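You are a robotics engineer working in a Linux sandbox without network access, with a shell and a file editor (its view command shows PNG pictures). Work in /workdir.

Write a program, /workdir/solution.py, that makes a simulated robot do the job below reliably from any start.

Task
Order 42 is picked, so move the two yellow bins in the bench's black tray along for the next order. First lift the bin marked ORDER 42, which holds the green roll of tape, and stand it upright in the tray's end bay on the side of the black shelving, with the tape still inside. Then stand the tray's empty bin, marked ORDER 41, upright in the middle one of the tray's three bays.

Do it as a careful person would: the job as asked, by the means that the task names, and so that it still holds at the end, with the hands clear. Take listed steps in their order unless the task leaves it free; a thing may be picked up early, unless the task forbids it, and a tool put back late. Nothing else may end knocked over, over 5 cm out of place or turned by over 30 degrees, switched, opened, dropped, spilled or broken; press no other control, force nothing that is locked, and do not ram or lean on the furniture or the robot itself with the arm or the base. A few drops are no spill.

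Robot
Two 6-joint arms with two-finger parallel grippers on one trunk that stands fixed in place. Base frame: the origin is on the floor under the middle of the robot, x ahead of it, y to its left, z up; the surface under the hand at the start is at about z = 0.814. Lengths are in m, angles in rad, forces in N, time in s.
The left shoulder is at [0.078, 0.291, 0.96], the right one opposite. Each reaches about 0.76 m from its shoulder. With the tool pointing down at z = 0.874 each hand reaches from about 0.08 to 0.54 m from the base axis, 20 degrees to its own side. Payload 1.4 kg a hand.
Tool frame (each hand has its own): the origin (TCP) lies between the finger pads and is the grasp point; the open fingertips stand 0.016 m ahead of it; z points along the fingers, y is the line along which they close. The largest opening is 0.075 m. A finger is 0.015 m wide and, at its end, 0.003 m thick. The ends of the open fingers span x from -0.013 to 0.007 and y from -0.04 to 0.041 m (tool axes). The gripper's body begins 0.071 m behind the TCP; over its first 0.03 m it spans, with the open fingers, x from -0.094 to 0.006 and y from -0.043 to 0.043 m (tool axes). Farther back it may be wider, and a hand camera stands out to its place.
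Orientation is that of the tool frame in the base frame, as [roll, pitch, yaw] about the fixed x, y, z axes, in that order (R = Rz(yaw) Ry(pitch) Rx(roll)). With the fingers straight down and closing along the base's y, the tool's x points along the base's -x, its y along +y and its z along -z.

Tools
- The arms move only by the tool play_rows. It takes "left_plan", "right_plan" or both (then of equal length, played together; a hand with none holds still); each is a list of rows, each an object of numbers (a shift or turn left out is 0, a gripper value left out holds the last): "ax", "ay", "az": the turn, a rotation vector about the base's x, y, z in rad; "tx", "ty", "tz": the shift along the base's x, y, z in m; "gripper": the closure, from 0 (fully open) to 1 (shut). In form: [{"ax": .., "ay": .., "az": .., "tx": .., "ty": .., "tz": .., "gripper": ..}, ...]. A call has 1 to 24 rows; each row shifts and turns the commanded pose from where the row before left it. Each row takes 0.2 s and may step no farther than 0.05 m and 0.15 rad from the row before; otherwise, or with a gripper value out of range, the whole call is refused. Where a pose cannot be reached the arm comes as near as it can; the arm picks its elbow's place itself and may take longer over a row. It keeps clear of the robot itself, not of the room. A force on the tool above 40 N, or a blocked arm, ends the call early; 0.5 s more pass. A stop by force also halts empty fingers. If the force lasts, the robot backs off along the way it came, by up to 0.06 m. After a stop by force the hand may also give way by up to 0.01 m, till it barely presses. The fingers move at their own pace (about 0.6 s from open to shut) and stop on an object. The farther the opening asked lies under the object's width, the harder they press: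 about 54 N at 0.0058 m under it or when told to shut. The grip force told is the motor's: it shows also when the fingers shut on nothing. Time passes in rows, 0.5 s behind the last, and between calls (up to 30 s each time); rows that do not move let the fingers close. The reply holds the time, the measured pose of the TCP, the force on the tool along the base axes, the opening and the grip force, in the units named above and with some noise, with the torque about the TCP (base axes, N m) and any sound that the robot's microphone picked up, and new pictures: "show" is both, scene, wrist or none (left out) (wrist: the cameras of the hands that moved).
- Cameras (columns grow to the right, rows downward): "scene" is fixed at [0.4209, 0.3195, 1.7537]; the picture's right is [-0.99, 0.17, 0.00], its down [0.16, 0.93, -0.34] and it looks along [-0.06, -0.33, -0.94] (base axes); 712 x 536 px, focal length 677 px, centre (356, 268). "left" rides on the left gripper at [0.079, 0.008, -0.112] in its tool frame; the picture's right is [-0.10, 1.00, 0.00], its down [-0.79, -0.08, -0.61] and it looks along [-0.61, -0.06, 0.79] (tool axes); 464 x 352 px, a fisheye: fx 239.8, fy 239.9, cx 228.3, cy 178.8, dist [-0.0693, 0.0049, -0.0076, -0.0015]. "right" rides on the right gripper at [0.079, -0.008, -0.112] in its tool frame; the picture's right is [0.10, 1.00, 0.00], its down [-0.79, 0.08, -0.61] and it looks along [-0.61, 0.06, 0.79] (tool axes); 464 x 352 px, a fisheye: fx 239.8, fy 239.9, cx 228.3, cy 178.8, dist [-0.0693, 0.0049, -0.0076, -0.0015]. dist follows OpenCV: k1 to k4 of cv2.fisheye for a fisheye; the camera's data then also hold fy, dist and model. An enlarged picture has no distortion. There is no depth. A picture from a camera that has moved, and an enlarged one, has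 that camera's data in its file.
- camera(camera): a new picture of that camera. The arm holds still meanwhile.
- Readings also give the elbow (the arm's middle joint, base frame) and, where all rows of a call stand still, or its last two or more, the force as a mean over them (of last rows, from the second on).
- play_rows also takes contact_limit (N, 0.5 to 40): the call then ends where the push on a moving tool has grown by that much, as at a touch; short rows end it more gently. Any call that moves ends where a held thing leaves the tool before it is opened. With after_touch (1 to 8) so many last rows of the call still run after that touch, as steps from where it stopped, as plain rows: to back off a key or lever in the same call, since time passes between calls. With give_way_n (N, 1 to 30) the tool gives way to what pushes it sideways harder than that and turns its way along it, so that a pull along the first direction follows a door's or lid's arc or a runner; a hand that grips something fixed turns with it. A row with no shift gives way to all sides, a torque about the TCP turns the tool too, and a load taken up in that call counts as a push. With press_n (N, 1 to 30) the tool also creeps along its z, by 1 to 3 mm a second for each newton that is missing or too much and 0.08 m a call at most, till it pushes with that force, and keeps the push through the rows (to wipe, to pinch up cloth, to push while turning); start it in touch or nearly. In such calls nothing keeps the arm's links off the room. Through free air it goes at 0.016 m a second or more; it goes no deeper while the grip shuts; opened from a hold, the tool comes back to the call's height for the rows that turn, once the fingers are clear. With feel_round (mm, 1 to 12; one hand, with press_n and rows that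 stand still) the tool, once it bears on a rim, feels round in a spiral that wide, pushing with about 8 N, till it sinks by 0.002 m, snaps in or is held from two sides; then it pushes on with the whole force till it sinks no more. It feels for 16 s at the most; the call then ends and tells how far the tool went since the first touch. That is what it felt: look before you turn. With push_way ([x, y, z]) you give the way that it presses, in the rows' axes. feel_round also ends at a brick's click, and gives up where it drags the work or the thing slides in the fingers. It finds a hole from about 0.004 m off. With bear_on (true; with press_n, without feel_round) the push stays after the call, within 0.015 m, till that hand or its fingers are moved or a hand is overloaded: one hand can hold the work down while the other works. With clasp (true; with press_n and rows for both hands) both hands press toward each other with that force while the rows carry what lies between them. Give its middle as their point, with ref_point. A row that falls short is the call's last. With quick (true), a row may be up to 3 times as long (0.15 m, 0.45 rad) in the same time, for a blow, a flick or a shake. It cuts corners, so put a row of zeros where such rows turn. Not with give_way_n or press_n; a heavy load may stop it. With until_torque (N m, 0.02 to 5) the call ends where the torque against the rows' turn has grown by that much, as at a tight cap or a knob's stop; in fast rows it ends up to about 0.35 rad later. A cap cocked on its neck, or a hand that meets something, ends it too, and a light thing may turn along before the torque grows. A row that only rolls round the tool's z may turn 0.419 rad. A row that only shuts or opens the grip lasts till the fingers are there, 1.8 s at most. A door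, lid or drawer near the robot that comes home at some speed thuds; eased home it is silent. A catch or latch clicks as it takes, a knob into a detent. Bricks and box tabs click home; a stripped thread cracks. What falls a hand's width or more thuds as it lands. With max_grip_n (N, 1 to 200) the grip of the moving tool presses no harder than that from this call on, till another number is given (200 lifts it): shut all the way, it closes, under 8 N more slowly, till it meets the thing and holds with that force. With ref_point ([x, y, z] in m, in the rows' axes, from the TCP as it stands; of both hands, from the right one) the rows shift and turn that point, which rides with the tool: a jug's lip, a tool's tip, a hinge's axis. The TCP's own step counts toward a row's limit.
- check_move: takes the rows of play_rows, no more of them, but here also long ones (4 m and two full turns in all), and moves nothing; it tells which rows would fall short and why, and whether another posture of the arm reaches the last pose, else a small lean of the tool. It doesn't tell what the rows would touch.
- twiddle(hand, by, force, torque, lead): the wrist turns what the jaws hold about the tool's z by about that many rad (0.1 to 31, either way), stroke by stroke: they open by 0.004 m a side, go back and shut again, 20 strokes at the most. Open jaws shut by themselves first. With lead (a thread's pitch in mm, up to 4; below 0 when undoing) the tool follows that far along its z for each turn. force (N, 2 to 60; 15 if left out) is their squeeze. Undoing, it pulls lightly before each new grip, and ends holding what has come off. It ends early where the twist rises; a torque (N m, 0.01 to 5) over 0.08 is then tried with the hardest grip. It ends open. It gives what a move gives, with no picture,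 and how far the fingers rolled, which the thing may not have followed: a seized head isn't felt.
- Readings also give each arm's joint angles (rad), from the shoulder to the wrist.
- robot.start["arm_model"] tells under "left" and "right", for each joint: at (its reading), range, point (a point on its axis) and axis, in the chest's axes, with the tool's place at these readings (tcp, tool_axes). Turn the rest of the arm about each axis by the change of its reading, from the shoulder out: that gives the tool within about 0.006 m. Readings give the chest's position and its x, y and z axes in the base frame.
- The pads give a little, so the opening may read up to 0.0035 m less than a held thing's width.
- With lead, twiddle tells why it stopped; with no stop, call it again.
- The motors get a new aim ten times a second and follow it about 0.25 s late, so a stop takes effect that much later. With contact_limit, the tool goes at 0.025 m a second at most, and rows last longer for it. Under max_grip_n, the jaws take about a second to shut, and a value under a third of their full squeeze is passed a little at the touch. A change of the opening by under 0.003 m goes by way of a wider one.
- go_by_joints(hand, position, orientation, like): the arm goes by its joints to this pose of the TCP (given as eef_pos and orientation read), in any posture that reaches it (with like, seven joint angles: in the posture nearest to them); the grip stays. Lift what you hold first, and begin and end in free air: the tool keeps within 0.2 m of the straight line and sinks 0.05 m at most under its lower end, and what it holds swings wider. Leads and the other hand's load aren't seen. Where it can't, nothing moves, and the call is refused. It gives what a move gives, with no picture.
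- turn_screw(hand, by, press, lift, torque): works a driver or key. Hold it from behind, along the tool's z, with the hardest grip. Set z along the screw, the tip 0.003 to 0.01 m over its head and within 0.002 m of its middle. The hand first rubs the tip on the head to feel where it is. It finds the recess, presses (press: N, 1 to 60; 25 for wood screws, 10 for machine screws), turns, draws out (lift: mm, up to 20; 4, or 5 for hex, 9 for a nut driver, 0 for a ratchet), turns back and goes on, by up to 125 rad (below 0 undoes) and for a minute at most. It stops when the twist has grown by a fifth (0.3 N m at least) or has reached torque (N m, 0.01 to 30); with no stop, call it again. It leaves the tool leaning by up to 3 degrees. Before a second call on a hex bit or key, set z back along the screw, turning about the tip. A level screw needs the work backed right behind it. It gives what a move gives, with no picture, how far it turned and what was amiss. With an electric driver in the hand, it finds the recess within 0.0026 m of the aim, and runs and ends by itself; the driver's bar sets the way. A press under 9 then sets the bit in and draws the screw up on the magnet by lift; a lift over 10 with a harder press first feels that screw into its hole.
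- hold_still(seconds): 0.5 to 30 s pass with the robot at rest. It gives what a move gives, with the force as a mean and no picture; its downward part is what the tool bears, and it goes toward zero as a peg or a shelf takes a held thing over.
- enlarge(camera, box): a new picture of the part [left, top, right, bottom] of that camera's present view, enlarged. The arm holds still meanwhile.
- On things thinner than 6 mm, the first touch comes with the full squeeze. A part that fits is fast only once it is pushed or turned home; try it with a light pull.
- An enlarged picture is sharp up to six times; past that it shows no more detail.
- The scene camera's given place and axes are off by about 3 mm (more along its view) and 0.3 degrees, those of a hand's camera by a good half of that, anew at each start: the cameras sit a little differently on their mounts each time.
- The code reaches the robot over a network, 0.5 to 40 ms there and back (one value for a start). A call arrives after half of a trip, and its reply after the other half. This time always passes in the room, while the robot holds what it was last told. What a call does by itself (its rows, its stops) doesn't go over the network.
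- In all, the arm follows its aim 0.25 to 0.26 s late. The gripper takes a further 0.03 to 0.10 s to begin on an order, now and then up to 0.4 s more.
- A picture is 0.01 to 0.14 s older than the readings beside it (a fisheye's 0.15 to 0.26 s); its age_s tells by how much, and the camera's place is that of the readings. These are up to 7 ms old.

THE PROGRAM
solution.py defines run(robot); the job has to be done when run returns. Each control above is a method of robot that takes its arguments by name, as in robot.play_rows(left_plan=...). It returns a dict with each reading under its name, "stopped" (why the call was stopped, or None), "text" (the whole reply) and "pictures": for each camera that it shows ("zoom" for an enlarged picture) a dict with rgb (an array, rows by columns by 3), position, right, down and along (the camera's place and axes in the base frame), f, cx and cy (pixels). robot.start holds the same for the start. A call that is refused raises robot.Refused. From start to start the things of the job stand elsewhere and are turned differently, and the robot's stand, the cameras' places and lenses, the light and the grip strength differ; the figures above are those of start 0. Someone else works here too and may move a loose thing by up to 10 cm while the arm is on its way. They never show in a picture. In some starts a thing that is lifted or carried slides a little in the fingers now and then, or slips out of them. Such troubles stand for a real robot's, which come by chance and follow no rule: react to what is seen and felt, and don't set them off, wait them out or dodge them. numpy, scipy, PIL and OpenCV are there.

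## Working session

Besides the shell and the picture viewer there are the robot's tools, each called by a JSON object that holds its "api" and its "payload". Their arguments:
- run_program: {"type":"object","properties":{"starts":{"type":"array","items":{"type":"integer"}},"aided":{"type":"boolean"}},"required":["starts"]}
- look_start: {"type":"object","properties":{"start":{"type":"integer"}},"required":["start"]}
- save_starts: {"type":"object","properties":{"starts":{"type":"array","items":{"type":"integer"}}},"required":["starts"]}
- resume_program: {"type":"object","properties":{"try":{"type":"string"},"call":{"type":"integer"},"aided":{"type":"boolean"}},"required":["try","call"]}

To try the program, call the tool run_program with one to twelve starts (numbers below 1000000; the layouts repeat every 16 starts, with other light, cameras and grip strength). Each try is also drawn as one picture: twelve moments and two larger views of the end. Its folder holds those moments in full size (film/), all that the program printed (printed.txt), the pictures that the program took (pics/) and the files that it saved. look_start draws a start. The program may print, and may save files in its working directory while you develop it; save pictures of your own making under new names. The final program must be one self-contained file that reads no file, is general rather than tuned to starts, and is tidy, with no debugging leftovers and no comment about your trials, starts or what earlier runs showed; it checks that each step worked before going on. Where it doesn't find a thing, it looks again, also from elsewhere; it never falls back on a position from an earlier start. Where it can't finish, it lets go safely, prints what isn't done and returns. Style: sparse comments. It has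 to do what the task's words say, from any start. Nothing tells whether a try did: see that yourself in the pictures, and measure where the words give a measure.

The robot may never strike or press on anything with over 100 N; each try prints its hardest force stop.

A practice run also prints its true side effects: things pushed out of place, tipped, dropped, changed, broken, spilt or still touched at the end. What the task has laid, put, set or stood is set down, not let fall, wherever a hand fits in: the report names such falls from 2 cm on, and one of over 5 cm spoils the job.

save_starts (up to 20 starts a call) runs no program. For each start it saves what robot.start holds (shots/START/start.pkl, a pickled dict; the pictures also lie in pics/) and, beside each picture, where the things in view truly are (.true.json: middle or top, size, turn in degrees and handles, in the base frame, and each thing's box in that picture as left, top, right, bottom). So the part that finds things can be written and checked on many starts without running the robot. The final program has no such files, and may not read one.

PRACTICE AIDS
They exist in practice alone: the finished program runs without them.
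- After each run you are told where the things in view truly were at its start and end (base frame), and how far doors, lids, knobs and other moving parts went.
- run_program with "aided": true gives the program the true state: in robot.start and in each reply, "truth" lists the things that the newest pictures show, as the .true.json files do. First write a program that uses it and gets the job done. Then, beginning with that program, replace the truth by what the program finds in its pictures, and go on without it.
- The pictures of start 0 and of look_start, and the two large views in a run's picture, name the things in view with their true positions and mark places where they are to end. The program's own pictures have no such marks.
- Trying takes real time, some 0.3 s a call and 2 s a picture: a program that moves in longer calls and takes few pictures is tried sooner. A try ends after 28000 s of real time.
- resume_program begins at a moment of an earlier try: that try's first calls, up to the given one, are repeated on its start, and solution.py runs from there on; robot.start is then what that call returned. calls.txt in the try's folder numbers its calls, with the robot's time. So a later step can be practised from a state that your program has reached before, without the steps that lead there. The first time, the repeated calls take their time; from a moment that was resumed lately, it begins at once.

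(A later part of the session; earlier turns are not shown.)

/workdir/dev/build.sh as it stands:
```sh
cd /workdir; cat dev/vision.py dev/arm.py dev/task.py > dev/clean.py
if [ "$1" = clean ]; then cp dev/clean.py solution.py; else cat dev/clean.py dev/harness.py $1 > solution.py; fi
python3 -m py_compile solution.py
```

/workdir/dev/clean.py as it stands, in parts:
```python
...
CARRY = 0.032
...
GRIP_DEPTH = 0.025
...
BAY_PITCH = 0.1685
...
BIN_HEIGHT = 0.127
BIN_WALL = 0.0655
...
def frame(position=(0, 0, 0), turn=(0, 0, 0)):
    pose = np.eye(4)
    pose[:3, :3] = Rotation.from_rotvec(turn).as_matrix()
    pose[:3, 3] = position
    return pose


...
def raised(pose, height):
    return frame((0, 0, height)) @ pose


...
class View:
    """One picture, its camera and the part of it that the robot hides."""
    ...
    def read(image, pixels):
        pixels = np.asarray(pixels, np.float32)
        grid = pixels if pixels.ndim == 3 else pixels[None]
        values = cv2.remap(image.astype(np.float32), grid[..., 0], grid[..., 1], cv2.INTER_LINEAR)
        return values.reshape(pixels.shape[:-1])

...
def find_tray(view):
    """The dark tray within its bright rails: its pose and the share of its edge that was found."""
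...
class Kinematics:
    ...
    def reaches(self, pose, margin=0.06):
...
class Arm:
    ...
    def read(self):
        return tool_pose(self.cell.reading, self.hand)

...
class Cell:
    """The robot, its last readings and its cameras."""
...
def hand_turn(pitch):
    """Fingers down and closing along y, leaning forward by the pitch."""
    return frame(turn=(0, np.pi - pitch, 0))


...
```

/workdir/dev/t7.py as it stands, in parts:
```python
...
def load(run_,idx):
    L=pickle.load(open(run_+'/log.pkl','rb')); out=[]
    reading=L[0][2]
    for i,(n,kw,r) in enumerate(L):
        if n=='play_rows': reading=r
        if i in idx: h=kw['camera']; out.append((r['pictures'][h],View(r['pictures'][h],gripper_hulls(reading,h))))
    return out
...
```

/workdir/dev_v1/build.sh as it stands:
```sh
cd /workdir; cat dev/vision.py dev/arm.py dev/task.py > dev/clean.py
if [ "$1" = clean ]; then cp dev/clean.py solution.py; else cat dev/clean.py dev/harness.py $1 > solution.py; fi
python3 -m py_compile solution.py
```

```bash
cd /workdir && cut -c1-260 runs/019_start2413/trace.txt; echo; cut -c1-260 runs/019_start2405/trace.txt; echo; cut -c1-260 runs/019_start2407/trace.txt
```

```text
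survey #5 t=4 est [570  66 878] y0.4 t0.0 f0 TRUE d[-3  0  1] y1 t0 f0 in bay frame [43 175 0 | -0.0 -0.0 0.4] True 0.99 0.91 1.00 0.98
survey #5 t=4 est [571 236 878] y0.1 t0.0 f0 TRUE d[-3  3  1] y0 t0 f0 in bay frame [44 176 0 | 0.0 -0.0 0.0] True 0.99 0.91 1.00 0.98
sight  #8 t=9 est [570  66 878] y0.4 t0.0 f0 TRUE d[-3  0  1] y1 t0 f0 err[4 0 -5 | 1.5 0.5 -2.8] lag[2 2 -4 | -0.5 0.3 -0.2] gap75.0  0.97 1.00
   !! call 9 t=11.4 None ["right hand out of reach, approached as far as the arm can: row 3 (row 3: the arm can't take that pose from this posture; short by 0.007 m and 0.017 rad)"]
sight  #12 t=15 est [570  66 878] y0.4 t0.0 f0 TRUE d[-3  0  1] y1 t0 f0 err[3 2 -5 | 1.9 0.7 -2.5] lag[2 1 -9 | -0.6 0.9 -0.1] gap75.0  0.98 1.00
take   #17 t=20 est [570  66 878] y0.4 t0.0 f0 TRUE d[-2  2  0] y1 t0 f0 err[3 2 -5 | 1.9 0.7 -2.5] lag[1 1 4 | 0.0 -0.1 -0.7] gap11.1 grasp[-29 -65 107 | 0.5 -30.4 -0.1] 0.98 1.00
track  #23 t=26 est [548  62 900] y-0.2 t2.0 f20 TRUE d[-3  3  2] y0 t2 f16 err[3 0 -4 | 1.9 0.5 -2.5] lag[7 11 25 | 3.3 -3.3 -0.9] gap10.6 grasp[-29 -65 106 | 1.9 -30.3 -0.1] L0.82 1.00
track  #26 t=28 est [548  65 910] y-0.5 t0.6 f31 TRUE d[-4  1  3] y0 t1 f28 err[3 -1 -3 | 1.9 0.5 -2.5] lag[8 11 24 | 3.7 -3.2 -0.6] gap10.6 grasp[-29 -65 106 | 2.0 -30.3 -0.1] L0.85 1.00
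track  #30 t=32 est [541  25 909] y0.4 t0.1 f32 TRUE d[-2 -1  2] y1 t1 f28 err[2 -0 -3 | 1.6 0.4 -2.4] lag[9 7 26 | 3.2 -3.7 -0.7] gap10.6 grasp[-29 -65 107 | 2.0 -30.4 -0.1] L0.85 0.99
track  #33 t=34 est [537 -22 913] y-0.0 t0.3 f35 TRUE d[-3  0  3] y1 t1 f31 err[2 0 -2 | 1.5 0.4 -2.3] lag[9 8 23 | 3.1 -3.9 -0.7] gap10.6 grasp[-29 -64 106 | 2.1 -30.4 -0.1] L0.85 0.99
track  #36 t=36 est [531 -65 911] y-0.4 t0.2 f33 TRUE d[-3  0  2] y0 t0 f30 err[2 1 -2 | 1.5 0.4 -2.3] lag[11 8 22 | 2.9 -3.7 -0.2] gap10.6 grasp[-29 -65 106 | 2.1 -30.4 -0.1] L0.84 0.98
track  #39 t=38 est [ 529 -108  911] y-0.1 t0.9 f32 TRUE d[-3  0  2] y0 t1 f29 err[2 1 -1 | 1.6 0.6 -2.2] lag[8 8 22 | 2.2 -4.1 -0.0] gap10.6 grasp[-30 -65 107 | 2.1 -30.2 -0.2] L0.79 0.99
set_down#43 t=44 est [ 534 -106  878] y0.4 t0.2 f0 TRUE d[-5  2  1] y0 t0 f0 err[2 1 -1 | 1.6 0.6 -2.2] lag[3 6 -2 | 0.3 0.1 -0.5] gap10.6 F[-5.4, -1.7, -0.8]
survey #50 t=51 est [ 536 -108  878] y0.1 t0.0 f0 TRUE d[-3  0  1] y0 t0 f0 in bay frame [9 1 0 | 0.0 -0.0 0.1] True 1.00 1.00 0.99 0.97
survey #50 t=51 est [571 235 878] y-0.2 t0.0 f0 TRUE d[-3  2  1] y0 t0 f0 in bay frame [44 175 0 | -0.0 -0.0 -0.2] True 1.00 1.00 0.99 0.97
sight  #53 t=55 est [571 235 878] y-0.2 t0.0 f0 TRUE d[-3  2  1] y0 t0 f0 err[-1 3 -1 | 1.1 0.3 -1.8] lag[1 0 -2 | -0.3 0.5 -0.2] gap74.8  1.00 0.97
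sight  #57 t=60 est [571 235 878] y-0.2 t0.0 f0 TRUE d[-3  2  1] y0 t0 f0 err[-1 2 -2 | 1.1 0.2 -1.7] lag[-1 -1 -8 | -0.4 0.9 0.4] gap74.8  0.99 0.96
take   #60 t=63 est [571 235 878] y-0.2 t0.0 f0 TRUE d[-3  5  0] y0 t0 f0 err[-1 2 -2 | 1.1 0.2 -1.7] lag[-2 1 -4 | 0.5 0.6 -0.1] gap10.2 grasp[-9 63 99 | -0.8 -21.8 0.7] 0.99 0.96
track  #66 t=69 est [554 238 898] y0.4 t7.1 f5 TRUE d[ -1   4 -10] y2 t9 f8 err[-1 5 1 | 1.6 -0.2 -1.1] lag[7 -3 18 | -1.2 -3.4 0.1] gap9.7 grasp[-8 64 115 | 0.6 -15.1 0.5] L0.64 0.77
track  #70 t=73 est [553 236 910] y0.7 t1.7 f29 TRUE d[  0   4 -11] y1 t4 f36 err[-1 5 1 | 1.6 -0.2 -1.1] lag[2 -4 7 | -0.6 -1.2 -0.2] gap9.7 grasp[-8 63 116 | 0.9 -13.7 0.0] L0.71 0.68
track  #73 t=75 est [543 191 910] y-0.0 t0.2 f33 TRUE d[ -1   4 -12] y0 t4 f39 err[-1 5 1 | 1.6 -0.2 -1.1] lag[2 -3 6 | -0.5 -0.8 0.0] gap9.7 grasp[-8 62 116 | 0.9 -14.1 -0.1] L0.69 0.68
track  #76 t=78 est [539 148 910] y-0.2 t0.5 f32 TRUE d[  0   3 -12] y0 t4 f38 err[-1 5 1 | 1.6 -0.2 -1.1] lag[3 -4 5 | -0.8 -0.7 0.4] gap9.7 grasp[-9 62 116 | 1.1 -13.7 -0.3] L0.67 0.63
track  #79 t=81 est [532 104 910] y0.2 t0.3 f32 TRUE d[ -1   3 -12] y0 t4 f39 err[-1 5 1 | 1.6 -0.2 -1.1] lag[3 -5 4 | -0.6 -0.7 0.3] gap9.7 grasp[-9 62 117 | 1.2 -13.7 -0.4] L0.68 0.68
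   !! call 80 t=83.1 None ['left hand out of reach, approached as far as the arm can: row 3 (row 3: joint 4 at its end (1 is at the shoulder); short by 0.011 m and 0.0 rad)']
track  #82 t=83 est [529  86 909] y0.2 t0.3 f31 TRUE d[ -1   4 -11] y0 t4 f37 err[-1 5 1 | 1.6 -0.2 -1.1] lag[3 -5 4 | -0.6 -0.7 0.3] gap9.7 grasp[-8 62 117 | 1.2 -13.7 -0.4] L0.68 0.62
   !! call 83 t=85.3 None ['left hand out of reach, approached as far as the arm can: row 3 (row 3: joint 4 at its end (1 is at the shoulder); short by 0.01 m and 0.0 rad)']
track  #85 t=85 est [526  74 905] y0.0 t0.2 f27 TRUE d[ -1   4 -11] y0 t5 f33 err[-1 5 1 | 1.6 -0.2 -1.1] lag[3 -5 4 | -0.6 -0.7 0.3] gap9.7 grasp[-8 62 117 | 1.1 -14.0 -0.4] L0.68 0.65
   !! call 86 t=87.2 None ['left hand out of reach, approached as far as the arm can: row 2 (row 2: joint 4 at its end (1 is at the shoulder); short by 0.007 m and 0.0 rad)']
track  #88 t=87 est [528  70 908] y0.1 t0.9 f28 TRUE d[  0   3 -12] y0 t4 f35 err[-1 5 1 | 1.6 -0.2 -1.1] lag[3 -5 4 | -0.6 -0.7 0.3] gap9.7 grasp[-8 62 117 | 1.2 -13.5 -0.4] L0.69 0.64
   !! call 89 t=89.2 None ['left hand out of reach, approached as far as the arm can: row 2 (row 2: joint 4 at its end (1 is at the shoulder); short by 0.005 m and 0.017 rad)']
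track  #91 t=89 est [526  67 909] y0.2 t0.8 f29 TRUE d[ -1   3 -11] y0 t4 f35 err[-1 5 1 | 1.6 -0.2 -1.1] lag[3 -5 4 | -0.6 -0.7 0.3] gap9.7 grasp[-8 62 117 | 1.2 -13.8 -0.5] L0.69 0.67
set_down#94 t=93 est [521  68 873] y0.2 t1.1 f-7 TRUE d[ -2   4 -12] y0 t5 f-1 err[-1 5 1 | 1.6 -0.2 -1.1] lag[7 -5 -2 | -0.4 -0.7 0.3] gap9.6 F[-4.1, 2.5, -0.6]
survey #101 t=102 est [ 536 -108  878] y0.1 t0.0 f0 TRUE d[-3  0  1] y0 t0 f0 in bay frame [9 1 0 | 0.0 -0.0 0.1] True 1.00 1.00 1.00 1.00
survey #101 t=102 est [520  69 878] y-0.6 t0.1 f0 TRUE d[-2  1  1] y0 t0 f0 in bay frame [-7 9 0 | -0.0 -0.0 -0.6] True 1.00 1.00 1.00 1.00
Done: ORDER 42 stands in the end bay with its tape, and ORDER 41 in the middle bay.

survey #5 t=4 est [561 -41 878] y0.6 t0.0 f-0 TRUE d[ 1 -7  1] y1 t0 f0 in bay frame [30 172 0 | 0.0 0.0 0.8] True 1.00 1.00 1.00 1.00
survey #5 t=4 est [562 126 877] y0.2 t0.0 f-0 TRUE d[ 0 -7  0] y0 t0 f0 in bay frame [30 170 -0 | 0.0 -0.0 0.5] True 1.00 1.00 1.00 1.00
sight  #8 t=8 est [561 -41 878] y0.6 t0.0 f-0 TRUE d[ 1 -7  1] y1 t0 f0 err[1 -5 -1 | -1.4 1.6 -3.1] lag[-1 2 -2 | -0.2 0.5 -0.2] gap75.1  1.00 0.99
sight  #12 t=14 est [561 -41 878] y0.6 t0.0 f-0 TRUE d[ 1 -7  1] y1 t0 f0 err[1 -8 -4 | 0.9 1.5 -1.6] lag[-1 -1 -9 | 0.1 0.7 0.4] gap75.1  1.00 0.98
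take   #16 t=18 est [561 -41 878] y0.6 t0.0 f-0 TRUE d[ 0 -3  0] y1 t0 f0 err[1 -8 -4 | 0.9 1.5 -1.6] lag[-2 0 -5 | -0.6 0.3 0.1] gap10.6 grasp[-8 -65 102 | 0.4 -21.8 -0.2] 1.00 0.98
track  #21 t=22 est [546 -46 905] y-0.9 t2.9 f24 TRUE d[ 0 -4  1] y-1 t4 f22 err[1 -10 -4 | 0.7 1.7 -1.5] lag[4 5 19 | 2.0 -3.0 -0.0] gap10.1 grasp[-9 -65 103 | 2.7 -21.6 -0.1] L0.72 0.99
track  #24 t=24 est [545 -41 909] y-0.3 t0.8 f30 TRUE d[ 1 -6  1] y0 t2 f29 err[1 -11 -4 | 0.7 1.7 -1.3] lag[4 5 19 | 2.4 -3.0 0.0] gap10.1 grasp[-9 -65 103 | 3.1 -21.7 -0.0] L0.83 0.98
track  #27 t=26 est [541 -83 911] y-0.5 t0.3 f33 TRUE d[ 1 -8  1] y0 t1 f31 err[-0 -10 -4 | 0.8 1.7 -1.2] lag[6 3 18 | 2.5 -2.8 0.3] gap10.1 grasp[-9 -65 102 | 3.3 -21.8 -0.1] L0.85 0.99
track  #30 t=28 est [ 539 -127  911] y-0.2 t0.2 f33 TRUE d[ 0 -8  1] y0 t0 f32 err[-0 -9 -4 | 1.1 1.6 -1.3] lag[4 4 17 | 2.5 -2.9 0.3] gap10.1 grasp[-9 -64 101 | 3.7 -22.0 -0.2] L0.84 1.00
track  #33 t=30 est [ 534 -168  912] y-0.2 t0.8 f34 TRUE d[ 0 -7  0] y0 t1 f33 err[-1 -8 -4 | 1.5 1.6 -1.3] lag[4 4 15 | 1.7 -3.0 0.2] gap10.1 grasp[-9 -64 101 | 4.0 -22.0 -0.4] L0.83 0.99
track  #36 t=32 est [ 530 -210  911] y-0.2 t0.7 f32 TRUE d[-1 -7  0] y0 t1 f32 err[-0 -8 -4 | 1.8 1.6 -1.4] lag[4 2 15 | 1.4 -3.0 -0.0] gap10.1 grasp[-8 -64 101 | 4.0 -21.7 -0.3] L0.80 1.00
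set_down#39 t=36 est [ 530 -211  877] y-0.2 t0.2 f-1 TRUE d[-1 -6 -1] y0 t0 f0 err[-0 -8 -4 | 1.8 1.6 -1.4] lag[5 3 -0 | 0.6 -0.6 0.1] gap10.1 F[-6.0, -0.3, -2.4]
survey #46 t=43 est [ 530 -212  878] y-0.3 t0.0 f0 TRUE d[-1 -7  1] y0 t0 f0 in bay frame [-1 1 0 | 0.0 0.0 -0.1] True 1.00 1.00 0.99 1.00
survey #46 t=43 est [562 126 878] y0.2 t0.0 f-0 TRUE d[ 0 -7  1] y0 t0 f0 in bay frame [30 170 0 | 0.0 -0.0 0.5] True 1.00 1.00 0.99 1.00
sight  #49 t=46 est [562 126 878] y0.2 t0.0 f-0 TRUE d[ 0 -7  1] y0 t0 f0 err[2 -6 -0 | 0.3 -1.6 -1.8] lag[3 -1 -3 | 0.0 0.2 -0.1] gap75.1  0.98 1.00
sight  #53 t=52 est [562 126 878] y0.2 t0.0 f-0 TRUE d[ 0 -7  1] y0 t0 f0 err[2 -8 -0 | 0.4 -1.6 -2.0] lag[0 1 -8 | -0.0 0.8 -0.1] gap75.1  0.97 0.99
take   #56 t=55 est [562 126 878] y0.2 t0.0 f-0 TRUE d[ 0 -7  0] y0 t0 f0 err[2 -8 -0 | 0.4 -1.6 -2.0] lag[-1 1 -5 | 0.8 0.7 -0.1] gap10.4 grasp[-18 66 101 | -0.8 -25.9 0.2] 0.97 0.99
track  #62 t=60 est [553 126 902] y-0.0 t3.3 f17 TRUE d[ 0 -7  1] y0 t3 f16 err[2 -7 -1 | 0.6 -1.6 -2.1] lag[8 -4 17 | -1.5 -3.3 0.1] gap11.4 grasp[-19 65 111 | -1.0 -23.1 -0.2] L0.87 0.98
track  #67 t=65 est [548 125 910] y-0.2 t0.1 f32 TRUE d[ 1 -7  1] y0 t0 f31 err[2 -8 -1 | 0.6 -1.7 -2.3] lag[7 -3 6 | -1.3 -1.8 -0.1] gap11.4 grasp[-20 66 111 | -1.1 -23.1 -0.2] L0.86 0.98
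track  #71 t=69 est [544  84 909] y-0.3 t0.2 f31 TRUE d[ 0 -7  1] y0 t0 f30 err[2 -7 -0 | 0.5 -1.7 -2.3] lag[7 -5 6 | -1.5 -1.9 0.2] gap11.4 grasp[-20 66 112 | -1.0 -23.1 -0.2] L0.85 0.99
track  #74 t=71 est [540  41 909] y-0.5 t0.5 f31 TRUE d[ 1 -7  1] y0 t0 f30 err[2 -7 -1 | 0.3 -1.8 -2.3] lag[6 -5 7 | -1.3 -1.5 0.4] gap11.4 grasp[-20 66 111 | -1.0 -23.2 -0.2] L0.82 1.00
track  #77 t=74 est [536  -2 908] y-0.3 t0.3 f30 TRUE d[ 1 -7  2] y0 t0 f28 err[3 -7 -1 | 0.1 -1.7 -2.3] lag[6 -6 8 | -1.4 -1.7 0.5] gap11.4 grasp[-20 66 111 | -1.1 -23.3 -0.2] L0.85 1.00
   !! call 78 t=75.3 None ["left hand out of reach, approached as far as the arm can: row 4 (row 4: the arm can't take that pose from this posture; short by 0.007 m and 0.0 rad)"]
track  #80 t=75 est [532 -32 902] y-0.2 t1.4 f22 TRUE d[ 0 -7  3] y0 t2 f17 err[1 -6 -2 | 0.7 -1.1 -2.2] lag[6 -6 8 | -1.4 -1.7 0.5] gap11.4 grasp[-20 66 117 | -1.7 -24.1 -0.0] L0.81 1.00
track  #86 t=81 est [533 -46 909] y0.1 t0.3 f31 TRUE d[-1 -5  0] y0 t1 f30 err[3 -9 -1 | 0.8 -1.4 -2.0] lag[11 -10 12 | -2.0 -2.0 -0.0] gap11.4 grasp[-20 66 118 | -1.6 -24.0 -0.1] L0.78 1.00
set_down#89 t=85 est [535 -48 878] y0.0 t0.8 f-1 TRUE d[ 0 -7  1] y0 t0 f0 err[3 -9 -1 | 0.8 -1.4 -2.0] lag[8 -6 -2 | -0.5 -0.4 0.1] gap11.4 F[-3.5, 2.8, -0.4]
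survey #96 t=93 est [ 530 -212  878] y-0.3 t0.0 f-0 TRUE d[-1 -7  1] y0 t0 f0 in bay frame [-1 1 0 | 0.0 0.0 -0.0] True 0.99 0.99 0.98 0.97
survey #96 t=93 est [535 -48 878] y-0.2 t0.0 f0 TRUE d[ 0 -7  1] y0 t0 f0 in bay frame [3 -4 0 | 0.0 0.0 0.0] True 0.99 0.99 0.98 0.97
Done: ORDER 42 stands in the end bay with its tape, and ORDER 41 in the middle bay.

survey #5 t=5 est [510 -40 878] y1.1 t0.0 f0 TRUE d[ 2 -6  1] y1 t0 f0 in bay frame [24 172 0 | -0.0 -0.0 0.8] True 0.98 0.98 0.94 0.93
survey #5 t=5 est [511 126 878] y0.7 t0.0 f0 TRUE d[ 1 -7  1] y0 t0 f0 in bay frame [26 170 0 | -0.0 -0.0 0.4] True 0.98 0.98 0.94 0.93
sight  #8 t=9 est [510 -40 878] y1.1 t0.0 f0 TRUE d[ 2 -6  1] y1 t0 f0 err[-1 -4 -0 | -3.1 1.4 -0.9] lag[1 1 -2 | -0.2 0.6 -0.2] gap74.6  0.98 0.97
sight  #12 t=14 est [510 -40 878] y1.1 t0.0 f0 TRUE d[ 2 -6  1] y1 t0 f0 err[-1 -9 -2 | -0.5 1.3 0.6] lag[1 -1 -3 | -0.0 0.3 -0.1] gap74.6  0.98 0.98
take   #16 t=19 est [510 -40 878] y1.1 t0.0 f0 TRUE d[ 1 -4  0] y1 t0 f0 err[-1 -9 -2 | -0.5 1.3 0.6] lag[-1 0 -3 | -0.8 0.5 0.0] gap10.2 grasp[-9 -64 102 | 0.8 -21.9 -0.2] 0.98 0.98
track  #21 t=23 est [498 -45 907] y0.2 t2.7 f26 TRUE d[ 1 -5  1] y0 t3 f24 err[-1 -9 -1 | -1.3 1.2 0.7] lag[4 7 19 | 2.4 -2.6 -0.1] gap10.0 grasp[-9 -62 104 | 2.0 -21.8 -0.4] L0.77 0.96
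track  #25 t=27 est [494 -81 911] y0.1 t0.2 f33 TRUE d[ 2 -6  1] y0 t1 f31 err[-1 -7 -1 | -0.9 1.2 0.9] lag[6 4 17 | 2.6 -2.6 0.4] gap10.0 grasp[-9 -62 103 | 2.4 -22.0 -0.4] L0.80 0.96
track  #28 t=29 est [ 494 -124  913] y0.1 t5.0 f25 TRUE d[ 3 -6  0] y0 t5 f23 err[-2 -6 -2 | -0.5 1.1 0.8] lag[6 4 16 | 1.9 -2.7 0.3] gap9.6 grasp[-8 -63 102 | 2.4 -17.1 -0.4] L0.75 0.97
track  #33 t=33 est [ 493 -127  910] y0.4 t0.2 f32 TRUE d[ 3 -6 -1] y0 t1 f32 err[-2 -5 -1 | -0.6 1.1 0.8] lag[5 4 7 | 1.6 -1.2 -0.1] gap9.6 grasp[-8 -62 101 | 2.5 -16.7 -0.3] L0.81 0.99
track  #38 t=38 est [ 489 -169  909] y0.3 t0.5 f30 TRUE d[ 3 -6  0] y0 t0 f31 err[-1 -5 -1 | -0.4 1.1 0.8] lag[5 4 19 | 1.6 -2.8 0.1] gap9.6 grasp[-8 -62 102 | 2.5 -16.5 -0.2] L0.78 0.96
track  #42 t=42 est [ 487 -211  912] y0.4 t0.4 f34 TRUE d[ 3 -6 -1] y0 t0 f34 err[-1 -4 -1 | -0.2 1.2 0.9] lag[4 3 14 | 1.2 -2.2 0.2] gap9.6 grasp[-7 -62 101 | 2.7 -16.6 -0.2] L0.77 0.97
set_down#46 t=48 est [ 486 -212  876] y0.5 t0.4 f-2 TRUE d[ 2 -5 -2] y0 t0 f0 err[-1 -4 -1 | -0.2 1.2 0.9] lag[4 3 -2 | 0.1 -0.2 0.1] gap9.6 F[-3.5, -0.7, 0.3]
survey #53 t=56 est [ 486 -213  878] y0.3 t0.0 f0 TRUE d[ 3 -6  1] y0 t0 f0 in bay frame [-1 -1 0 | 0.0 0.0 -0.0] True 0.99 0.99 0.92 0.92
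survey #53 t=56 est [511 126 878] y0.7 t0.0 f0 TRUE d[ 1 -7  1] y0 t0 f0 in bay frame [26 170 0 | -0.0 -0.0 0.4] True 0.99 0.99 0.92 0.92
sight  #56 t=59 est [511 126 878] y0.7 t0.0 f0 TRUE d[ 1 -7  1] y0 t0 f0 err[1 -5 -5 | 0.1 2.5 1.4] lag[1 -1 -2 | 0.2 0.3 0.2] gap74.7  0.98 0.93
sight  #60 t=64 est [511 126 878] y0.7 t0.0 f0 TRUE d[ 1 -7  1] y0 t0 f0 err[0 -7 -6 | 0.1 2.6 1.3] lag[0 1 -7 | -0.4 0.4 -0.2] gap74.7  0.99 0.92
take   #63 t=67 est [511 126 878] y0.7 t0.0 f0 TRUE d[ 0 -7  0] y0 t0 f0 err[0 -7 -6 | 0.1 2.6 1.3] lag[-2 2 -3 | 0.6 0.4 -0.1] gap10.5 grasp[-7 63 100 | -1.0 -22.1 0.2] 0.99 0.92
track  #69 t=73 est [499 131 905] y0.8 t2.7 f25 TRUE d[ 1 -8  0] y0 t3 f23 err[1 -6 -6 | 0.0 2.6 1.3] lag[8 -6 17 | -1.7 -3.3 -0.0] gap9.9 grasp[-8 63 100 | -3.4 -22.1 0.4] L0.82 0.97
track  #74 t=77 est [498 126 910] y0.6 t0.1 f32 TRUE d[ 1 -7  1] y0 t1 f30 err[0 -7 -6 | 0.2 2.5 1.2] lag[5 -3 14 | -1.7 -2.3 -0.4] gap9.9 grasp[-8 63 100 | -3.5 -22.1 0.4] L0.83 0.95
track  #78 t=81 est [495  84 906] y-0.3 t2.5 f24 TRUE d[ 0 -8  1] y-1 t2 f23 err[1 -5 -6 | 0.2 2.5 1.2] lag[7 -6 7 | -1.4 -1.6 0.1] gap10.8 grasp[-7 63 106 | -1.2 -20.8 0.5] L0.90 0.96
track  #81 t=83 est [497  84 911] y0.3 t0.4 f32 TRUE d[ 1 -8  2] y0 t1 f30 err[2 -5 -5 | 0.2 2.5 1.2] lag[6 -6 6 | -1.3 -1.4 0.0] gap10.8 grasp[-8 63 106 | -1.1 -20.7 0.6] L0.93 0.99
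track  #84 t=85 est [492  42 909] y-0.0 t0.5 f30 TRUE d[ 1 -8  2] y0 t1 f28 err[2 -3 -5 | 0.7 2.4 1.2] lag[5 -6 6 | -1.3 -1.5 0.5] gap10.8 grasp[-8 63 107 | -1.2 -20.7 0.4] L0.88 1.00
track! #89 t=91 est [490  -1 908] y0.7 t0.3 f30 TRUE d[ -4 -18  20] y2 t9 f-1 err[2 -3 -5 | 0.7 2.4 1.2] lag[-3 -3 -5 | -0.2 1.1 -0.6] gap11.7 L0.26
set_down#91 t=93 est [491   1 908] y0.6 t0.9 f28 TRUE d[ -2 -16  20] y2 t9 f0 err[2 -3 -5 | 0.7 2.4 1.2] lag[-3 -4 -3 | -0.5 0.4 -0.6] gap11.7 F[3.2, 0.0, 3.3]
Looking again: ORDER 41 cannot be made out in the fingers.
survey #98 t=100 est [ 485 -213  878] y0.3 t0.0 f0 TRUE d[ 2 -6  1] y0 t0 f0 in bay frame [-1 -1 0 | 0.0 0.0 -0.0] True 0.99 1.00 0.99 0.99
survey #98 t=100 est [495  11 889] y2.1 t8.0 f2 TRUE d[ 2 -6  1] y2 t9 f-1 in bay frame [9 63 12 | 8.0 -0.0 1.9] True 0.99 1.00 0.99 0.99
sight  #101 t=104 est [495  11 889] y2.1 t8.0 f2 TRUE d[ 2 -6  1] y2 t9 f-1 err[4 1 -5 | 0.1 1.7 1.5] lag[-2 0 -3 | 1.3 0.8 0.3] gap75.2  0.99 0.99
sight  #105 t=109 est [495  11 889] y2.1 t8.0 f2 TRUE d[ 2 -6  1] y2 t9 f-1 err[3 -3 -6 | 0.1 1.9 1.4] lag[0 0 -3 | 0.1 0.5 -0.3] gap75.2  0.96 0.99
take   #110 t=115 est [495  11 889] y2.1 t8.0 f2 TRUE d[ 2 -7  1] y1 t10 f-1 err[3 -3 -6 | 0.1 1.9 1.4] lag[-0 1 6 | 0.1 -0.4 0.1] gap10.2 grasp[-9 64 103 | -0.9 -22.1 -0.1] 0.96 0.99
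track  #116 t=120 est [491  24 900] y0.7 t3.4 f16 TRUE d[ 1 -7  1] y0 t5 f14 err[3 -3 -6 | 0.9 2.1 1.2] lag[7 -7 19 | -2.7 -2.9 0.1] gap10.8 grasp[-10 64 107 | -2.9 -20.1 -0.4] L0.84 0.96
track  #122 t=127 est [491  20 913] y0.1 t0.5 f34 TRUE d[ 2 -6  1] y0 t1 f33 err[3 -3 -6 | 1.5 2.2 1.1] lag[6 -5 5 | -1.6 -1.0 -0.0] gap10.7 grasp[-11 64 107 | -2.9 -20.1 -0.2] L0.77 0.97
track  #126 t=131 est [489 -10 907] y0.2 t0.2 f29 TRUE d[ 1 -8  0] y0 t1 f27 err[3 -2 -6 | 1.4 2.1 1.2] lag[4 -8 9 | -1.4 -1.3 0.5] gap10.7 grasp[-12 64 107 | -3.0 -20.4 -0.1] L0.80 0.97
track  #129 t=133 est [486 -42 911] y0.5 t0.3 f32 TRUE d[ 2 -7  1] y0 t1 f30 err[3 -1 -6 | 1.5 2.1 1.2] lag[5 -8 8 | -1.4 -1.2 0.4] gap10.7 grasp[-12 64 107 | -3.0 -20.3 -0.2] L0.80 0.97
set_down#132 t=137 est [489 -47 878] y0.6 t0.3 f-0 TRUE d[ 2 -7  0] y0 t0 f0 err[3 -1 -6 | 1.5 2.1 1.2] lag[2 -4 -2 | 0.1 -0.1 0.3] gap10.7 F[-5.3, 4.1, -1.1]
survey #139 t=145 est [ 485 -213  878] y0.3 t0.0 f0 TRUE d[ 2 -6  1] y0 t0 f0 in bay frame [-1 -1 0 | 0.0 0.0 -0.0] True 0.98 0.98 1.00 1.00
survey #139 t=145 est [489 -46 878] y0.5 t0.1 f-0 TRUE d[ 2 -6  1] y0 t0 f0 in bay frame [4 -2 -0 | -0.1 0.0 0.2] True 0.98 0.98 1.00 1.00
Done: ORDER 42 stands in the end bay with its tape, and ORDER 41 in the middle bay.
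```

```bash
cd /workdir && cat > dev/t20.py <<'EOF'
import sys, pickle, glob, numpy as np
sys.path.insert(0, 'dev')
exec(open('dev/clean.py').read())
class R:
    def __init__(s, log): s.log = log; s.start = log[0][2]
for run in sorted(glob.glob('runs/019_*')):
    log = pickle.load(open(run + '/log.pkl', 'rb'))
    start = log[0][2]
    cell = Cell(R(log))
    pic = [l for l in log if l[0] == 'camera'][0][2]
    tray, _ = find_tray(View(pic['pictures']['scene']))
    out = []
    for hand, gy, side in (('right', -BAY_PITCH, -1), ('left', 0, 1), ('left', BAY_PITCH, 1), ('right', 0, -1)):
        k = cell.arms[hand].kinematics
        goal = raised(tray @ frame((0, gy, 0)), CARRY + 0.015)
        res = []
        for dx in (0, 0.01, 0.02):
            options = [(back / 0.01 + (pitch - 22) / 3, back, np.radians(pitch)) for back in np.arange(0, 0.071, 0.01) for pitch in (22, 26, 30)]
            for _, back, pitch in sorted(options):
                grasp = frame((-0.01 - back, side * BIN_WALL, BIN_HEIGHT - GRIP_DEPTH)) @ hand_turn(pitch)
                if k.reaches(frame((dx, 0, 0)) @ goal @ grasp): break
            res.append((round(back * 1000), round(np.degrees(pitch))))
        out.append(res)
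    print(run, tray[:2, 3].round(3), out[0], out[1])
EOF
python3 dev/t20.py
```

```text
runs/019_start2400 [0.427 0.055] [(0, 22), (0, 22), (0, 22)] [(0, 22), (0, 22), (0, 22)]
runs/019_start2401 [0.483 0.012] [(0, 22), (0, 22), (0, 22)] [(0, 22), (0, 22), (0, 22)]
runs/019_start2402 [0.434 0.056] [(0, 22), (0, 22), (0, 22)] [(0, 22), (0, 22), (0, 22)]
runs/019_start2403 [0.489 0.005] [(0, 22), (0, 22), (0, 22)] [(0, 22), (0, 22), (0, 22)]
runs/019_start2405 [ 0.532 -0.044] [(0, 22), (0, 22), (0, 22)] [(10, 26), (0, 30), (10, 30)]
runs/019_start2407 [ 0.485 -0.044] [(0, 22), (0, 22), (0, 22)] [(0, 22), (0, 22), (0, 22)]
runs/019_start2409 [0.539 0.011] [(0, 22), (0, 22), (0, 22)] [(0, 22), (10, 22), (0, 26)]
runs/019_start2411 [0.529 0.063] [(0, 22), (0, 22), (0, 22)] [(0, 22), (0, 22), (0, 22)]
runs/019_start2412 [ 0.485 -0.034] [(0, 22), (0, 22), (0, 22)] [(0, 22), (0, 22), (0, 22)]
runs/019_start2413 [0.527 0.06 ] [(0, 22), (0, 22), (0, 22)] [(0, 22), (0, 22), (0, 22)]
runs/019_start2414 [0.428 0.011] [(0, 22), (0, 22), (0, 22)] [(0, 22), (0, 22), (0, 22)]
runs/019_start2415 [ 0.476 -0.041] [(0, 22), (0, 22), (0, 22)] [(0, 22), (0, 22), (0, 22)]
```

```bash
cd /workdir && sh dev/build.sh clean && wc -l solution.py && grep -n -i "harness\|pickle\|truth\|open(" solution.py; cp solution.py dev/clean_v3.py
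```

```text
857 solution.py
```

{"api": "run_program", "payload": {"starts": [3200,3201,3202,3203,3204,3205,3206,3207,3208,3209,3210,3211]}}

```text
start 3200: the program ran to its end; ended at 106 s after 95 calls; force stops 0; side effects: none; picture: runs/020_start3200/film.png
truly, at the start (base frame, m): parts bin middle [0.45, 0.066, 0.877], turned -89.0 degrees; right tray bay top [0.433, -0.106, 0.814], turned -90.0 degrees; parts bin middle [0.452, 0.233, 0.877], turned -90.0 degrees; middle tray bay top [0.433, 0.062, 0.814], turned -90.0 degrees; insulating tape middle [0.436, 0.066, 0.827], turned -90.0 degrees
truly, at the end (base frame, m): parts bin middle [0.436, -0.111, 0.877], turned -90.0 degrees; right tray bay top [0.433, -0.106, 0.814], turned -90.0 degrees; parts bin middle [0.437, 0.058, 0.877], turned -90.0 degrees; middle tray bay top [0.433, 0.062, 0.814], turned -90.0 degrees; insulating tape middle [0.423, -0.11, 0.827], turned -91.0 degrees
truly, parts that move: clamp lever turns from 0 (shut) to 75 (open) degrees: 0 at the start, 0 to 0 on the way, 0 at the end; tablet holder slides from 0 (shut) to 60 (open) mm: -0 at the start, -0 to -0 on the way, -0 at the end
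Looking again: ORDER 41 is not where the hand expected it.
Done: ORDER 42 stands in the end bay with its tape, and ORDER 41 in the middle bay.

start 3201: the program ran to its end; ended at 191 s after 176 calls; force stops 0; side effects: none; picture: runs/020_start3201/film.png
truly, at the start (base frame, m): parts bin middle [0.524, 0.016, 0.877], turned -89.0 degrees; right tray bay top [0.483, -0.156, 0.814], turned -90.0 degrees; parts bin middle [0.525, 0.183, 0.877], turned -90.0 degrees; middle tray bay top [0.483, 0.013, 0.814], turned -90.0 degrees; insulating tape middle [0.511, 0.016, 0.827], turned -90.0 degrees
truly, at the end (base frame, m): parts bin middle [0.487, -0.159, 0.877], turned -90.0 degrees; right tray bay top [0.483, -0.156, 0.814], turned -90.0 degrees; parts bin middle [0.486, 0.008, 0.877], turned -89.0 degrees; middle tray bay top [0.483, 0.013, 0.814], turned -90.0 degrees; insulating tape middle [0.479, -0.187, 0.827], turned -94.0 degrees; parts bin middle [0.17, -0.683, 1.061], turned -179.0 degrees
truly, parts that move: clamp lever turns from 0 (shut) to 75 (open) degrees: 0 at the start, 0 to 0 on the way, 0 at the end; tablet holder slides from 0 (shut) to 60 (open) mm: -0 at the start, -0 to -0 on the way, -0 at the end
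Looking again: ORDER 42 slipped out of the fingers.
Looking again: ORDER 42 could not be held clear over the tray.
Looking again: ORDER 41 cannot be made out in the fingers.
Done: ORDER 42 stands in the end bay with its tape, and ORDER 41 in the middle bay.

start 3202: the program ran to its end; ended at 94 s after 97 calls; force stops 0; side effects: none; picture: runs/020_start3202/film.png
truly, at the start (base frame, m): parts bin middle [0.398, 0.066, 0.877], turned -89.0 degrees; right tray bay top [0.433, -0.106, 0.814], turned -90.0 degrees; parts bin middle [0.399, 0.233, 0.877], turned -90.0 degrees; middle tray bay top [0.433, 0.063, 0.814], turned -90.0 degrees; insulating tape middle [0.385, 0.066, 0.827], turned -90.0 degrees
truly, at the end (base frame, m): parts bin middle [0.437, -0.107, 0.877], turned -90.0 degrees; right tray bay top [0.433, -0.106, 0.814], turned -90.0 degrees; parts bin middle [0.435, 0.058, 0.877], turned -90.0 degrees; middle tray bay top [0.433, 0.063, 0.814], turned -90.0 degrees; insulating tape middle [0.424, -0.107, 0.827], turned -91.0 degrees; parts bin middle [0.12, -0.633, 1.061], turned -179.0 degrees
truly, parts that move: clamp lever turns from 0 (shut) to 75 (open) degrees: 0 at the start, 0 to 0 on the way, 0 at the end; tablet holder slides from 0 (shut) to 60 (open) mm: -0 at the start, -0 to -0 on the way, -0 at the end
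Looking again: ORDER 41 is not where it stood.
Done: ORDER 42 stands in the end bay with its tape, and ORDER 41 in the middle bay.

start 3203: the program ran to its end; ended at 95 s after 95 calls; force stops 0; side effects: none; picture: runs/020_start3203/film.png
truly, at the start (base frame, m): parts bin middle [0.507, 0.016, 0.877], turned -89.0 degrees; right tray bay top [0.483, -0.156, 0.814], turned -90.0 degrees; parts bin middle [0.492, 0.189, 0.877], turned -88.0 degrees; middle tray bay top [0.483, 0.013, 0.814], turned -90.0 degrees; insulating tape middle [0.494, 0.016, 0.827], turned -90.0 degrees
truly, at the end (base frame, m): parts bin middle [0.485, -0.158, 0.877], turned -90.0 degrees; right tray bay top [0.483, -0.156, 0.814], turned -90.0 degrees; parts bin middle [0.484, 0.009, 0.877], turned -90.0 degrees; middle tray bay top [0.483, 0.013, 0.814], turned -90.0 degrees; insulating tape middle [0.471, -0.159, 0.827], turned -91.0 degrees; parts bin middle [0.17, -0.683, 1.061], turned -179.0 degrees
truly, parts that move: tablet holder slides from 0 (shut) to 60 (open) mm: -0 at the start, -0 to -0 on the way, -0 at the end; clamp lever turns from 0 (shut) to 75 (open) degrees: 0 at the start, 0 to 0 on the way, 0 at the end
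Done: ORDER 42 stands in the end bay with its tape, and ORDER 41 in the middle bay.

start 3204: the program ran to its end; ended at 96 s after 91 calls; force stops 0; side effects: none; picture: runs/020_start3204/film.png
truly, at the start (base frame, m): parts bin middle [0.487, 0.066, 0.877], turned -89.0 degrees; right tray bay top [0.483, -0.106, 0.814], turned -90.0 degrees; parts bin middle [0.489, 0.233, 0.877], turned -90.0 degrees; middle tray bay top [0.483, 0.062, 0.814], turned -90.0 degrees; insulating tape middle [0.473, 0.066, 0.827], turned -90.0 degrees
truly, at the end (base frame, m): parts bin middle [0.485, -0.108, 0.877], turned -90.0 degrees; right tray bay top [0.483, -0.106, 0.814], turned -90.0 degrees; parts bin middle [0.488, 0.06, 0.877], turned -90.0 degrees; middle tray bay top [0.483, 0.062, 0.814], turned -90.0 degrees; parts bin middle [0.17, -0.633, 1.061], turned -179.0 degrees; insulating tape middle [0.47, -0.107, 0.827], turned -91.0 degrees
truly, parts that move: clamp lever turns from 0 (shut) to 75 (open) degrees: 0 at the start, 0 to 0 on the way, 0 at the end; tablet holder slides from 0 (shut) to 60 (open) mm: -0 at the start, -0 to -0 on the way, -0 at the end
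Done: ORDER 42 stands in the end bay with its tape, and ORDER 41 in the middle bay.

start 3205: the program ran to its end; ended at 95 s after 94 calls; force stops 0; side effects: none; picture: runs/020_start3205/film.png
truly, at the start (base frame, m): parts bin middle [0.56, -0.034, 0.877], turned -89.0 degrees; right tray bay top [0.533, -0.206, 0.814], turned -90.0 degrees; parts bin middle [0.562, 0.133, 0.877], turned -90.0 degrees; middle tray bay top [0.533, -0.038, 0.814], turned -90.0 degrees; insulating tape middle [0.547, -0.034, 0.827], turned -90.0 degrees
truly, at the end (base frame, m): parts bin middle [0.533, -0.206, 0.877], turned -90.0 degrees; right tray bay top [0.533, -0.206, 0.814], turned -90.0 degrees; parts bin middle [0.538, -0.044, 0.877], turned -90.0 degrees; middle tray bay top [0.533, -0.038, 0.814], turned -90.0 degrees; insulating tape middle [0.52, -0.206, 0.827], turned -91.0 degrees; parts bin middle [0.22, -0.733, 1.061], turned -179.0 degrees
truly, parts that move: tare key slides from 0 (shut) to 2 (open) mm: -0 at the start, -0 to -0 on the way, -0 at the end; clamp lever turns from 0 (shut) to 75 (open) degrees: 0 at the start, 0 to 0 on the way, 0 at the end; tablet holder slides from 0 (shut) to 60 (open) mm: -0 at the start, -0 to -0 on the way, -0 at the end
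Looking again: ORDER 41 is not where it stood.
Done: ORDER 42 stands in the end bay with its tape, and ORDER 41 in the middle bay.

start 3206: the program ran to its end; ended at 92 s after 91 calls; force stops 0; side effects: none; picture: runs/020_start3206/film.png
truly, at the start (base frame, m): parts bin middle [0.526, 0.066, 0.877], turned -89.0 degrees; right tray bay top [0.483, -0.106, 0.814], turned -90.0 degrees; parts bin middle [0.527, 0.233, 0.877], turned -90.0 degrees; middle tray bay top [0.483, 0.062, 0.814], turned -90.0 degrees; insulating tape middle [0.512, 0.066, 0.827], turned -90.0 degrees
truly, at the end (base frame, m): parts bin middle [0.485, -0.103, 0.877], turned -90.0 degrees; right tray bay top [0.483, -0.106, 0.814], turned -90.0 degrees; parts bin middle [0.483, 0.062, 0.877], turned -90.0 degrees; middle tray bay top [0.483, 0.062, 0.814], turned -90.0 degrees; parts bin middle [0.17, -0.633, 1.061], turned -179.0 degrees; insulating tape middle [0.471, -0.103, 0.827], turned -91.0 degrees
truly, parts that move: clamp lever turns from 0 (shut) to 75 (open) degrees: 0 at the start, 0 to 0 on the way, 0 at the end; tablet holder slides from 0 (shut) to 60 (open) mm: -0 at the start, -0 to -0 on the way, -0 at the end
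Done: ORDER 42 stands in the end bay with its tape, and ORDER 41 in the middle bay.

start 3207: the program ran to its end; ended at 98 s after 89 calls; force stops 0; side effects: none; picture: runs/020_start3207/film.png
truly, at the start (base frame, m): parts bin middle [0.508, -0.034, 0.877], turned -89.0 degrees; right tray bay top [0.483, -0.206, 0.814], turned -90.0 degrees; parts bin middle [0.51, 0.133, 0.877], turned -90.0 degrees; middle tray bay top [0.483, -0.037, 0.814], turned -90.0 degrees; insulating tape middle [0.495, -0.034, 0.827], turned -90.0 degrees
truly, at the end (base frame, m): parts bin middle [0.484, -0.207, 0.877], turned -90.0 degrees; right tray bay top [0.483, -0.206, 0.814], turned -90.0 degrees; parts bin middle [0.484, -0.039, 0.877], turned -90.0 degrees; middle tray bay top [0.483, -0.037, 0.814], turned -90.0 degrees; insulating tape middle [0.471, -0.207, 0.827], turned -91.0 degrees; parts bin middle [0.17, -0.733, 1.061], turned -179.0 degrees
truly, parts that move: tare key slides from 0 (shut) to 2 (open) mm: -0 at the start, -0 to -0 on the way, -0 at the end; clamp lever turns from 0 (shut) to 75 (open) degrees: 0 at the start, 0 to 0 on the way, 0 at the end
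Looking again: ORDER 41 is not where the hand expected it.
Done: ORDER 42 stands in the end bay with its tape, and ORDER 41 in the middle bay.

start 3208: the program ran to its end; ended at 162 s after 151 calls; force stops 0; side effects: none; picture: runs/020_start3208/film.png
truly, at the start (base frame, m): parts bin middle [0.506, 0.016, 0.877], turned -89.0 degrees; right tray bay top [0.533, -0.156, 0.814], turned -90.0 degrees; parts bin middle [0.508, 0.183, 0.877], turned -90.0 degrees; middle tray bay top [0.533, 0.012, 0.814], turned -90.0 degrees; insulating tape middle [0.492, 0.016, 0.827], turned -90.0 degrees
truly, at the end (base frame, m): parts bin middle [0.534, -0.156, 0.877], turned -90.0 degrees; right tray bay top [0.533, -0.156, 0.814], turned -90.0 degrees; parts bin middle [0.534, 0.016, 0.877], turned -90.0 degrees; middle tray bay top [0.533, 0.012, 0.814], turned -90.0 degrees; insulating tape middle [0.521, -0.156, 0.827], turned -91.0 degrees; parts bin middle [0.22, -0.683, 1.061], turned -179.0 degrees
truly, parts that move: clamp lever turns from 0 (shut) to 75 (open) degrees: 0 at the start, 0 to 0 on the way, 0 at the end
Looking again: ORDER 41 is not where the hand expected it.
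Looking again: ORDER 41 could not be held clear over the tray.
Done: ORDER 42 stands in the end bay with its tape, and ORDER 41 in the middle bay.

start 3209: the program ran to its end; ended at 94 s after 90 calls; force stops 0; side effects: none; picture: runs/020_start3209/film.png
truly, at the start (base frame, m): parts bin middle [0.497, 0.016, 0.877], turned -89.0 degrees; right tray bay top [0.533, -0.156, 0.814], turned -90.0 degrees; parts bin middle [0.498, 0.183, 0.877], turned -90.0 degrees; middle tray bay top [0.533, 0.013, 0.814], turned -90.0 degrees; insulating tape middle [0.484, 0.016, 0.827], turned -90.0 degrees
truly, at the end (base frame, m): parts bin middle [0.534, -0.154, 0.877], turned -90.0 degrees; right tray bay top [0.533, -0.156, 0.814], turned -90.0 degrees; parts bin middle [0.529, 0.021, 0.877], turned -91.0 degrees; middle tray bay top [0.533, 0.013, 0.814], turned -90.0 degrees; insulating tape middle [0.521, -0.154, 0.827], turned -91.0 degrees; parts bin middle [0.22, -0.683, 1.061], turned -179.0 degrees
truly, parts that move: clamp lever turns from 0 (shut) to 75 (open) degrees: 0 at the start, 0 to 0 on the way, 0 at the end
Done: ORDER 42 stands in the end bay with its tape, and ORDER 41 in the middle bay.

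start 3210: the program ran to its end; ended at 121 s after 120 calls; force stops 0; side effects: none; picture: runs/020_start3210/film.png
truly, at the start (base frame, m): parts bin middle [0.465, 0.066, 0.877], turned -89.0 degrees; right tray bay top [0.433, -0.106, 0.814], turned -90.0 degrees; parts bin middle [0.467, 0.233, 0.877], turned -90.0 degrees; middle tray bay top [0.433, 0.062, 0.814], turned -90.0 degrees; insulating tape middle [0.451, 0.066, 0.827], turned -90.0 degrees
truly, at the end (base frame, m): parts bin middle [0.437, -0.106, 0.877], turned -90.0 degrees; right tray bay top [0.433, -0.106, 0.814], turned -90.0 degrees; parts bin middle [0.436, 0.063, 0.877], turned -90.0 degrees; middle tray bay top [0.433, 0.062, 0.814], turned -90.0 degrees; insulating tape middle [0.423, -0.107, 0.827], turned -91.0 degrees; parts bin middle [0.12, -0.633, 1.061], turned -179.0 degrees
truly, parts that move: clamp lever turns from 0 (shut) to 75 (open) degrees: 0 at the start, 0 to 0 on the way, 0 at the end; tablet holder slides from 0 (shut) to 60 (open) mm: -0 at the start, -0 to -0 on the way, -0 at the end
Looking again: ORDER 41 cannot be made out in the fingers.
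Done: ORDER 42 stands in the end bay with its tape, and ORDER 41 in the middle bay.

start 3211: the program ran to its end; ended at 91 s after 88 calls; force stops 0; side effects: none; picture: runs/020_start3211/film.png
truly, at the start (base frame, m): parts bin middle [0.536, 0.066, 0.877], turned -89.0 degrees; right tray bay top [0.533, -0.106, 0.814], turned -90.0 degrees; parts bin middle [0.537, 0.233, 0.877], turned -90.0 degrees; middle tray bay top [0.533, 0.063, 0.814], turned -90.0 degrees; insulating tape middle [0.523, 0.066, 0.827], turned -90.0 degrees
truly, at the end (base frame, m): parts bin middle [0.537, -0.104, 0.877], turned -90.0 degrees; right tray bay top [0.533, -0.106, 0.814], turned -90.0 degrees; parts bin middle [0.535, 0.061, 0.877], turned -90.0 degrees; middle tray bay top [0.533, 0.063, 0.814], turned -90.0 degrees; parts bin middle [0.22, -0.633, 1.061], turned -179.0 degrees; insulating tape middle [0.524, -0.104, 0.827], turned -91.0 degrees
truly, parts that move: clamp lever turns from 0 (shut) to 75 (open) degrees: 0 at the start, 0 to 0 on the way, 0 at the end
Done: ORDER 42 stands in the end bay with its tape, and ORDER 41 in the middle bay.
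```

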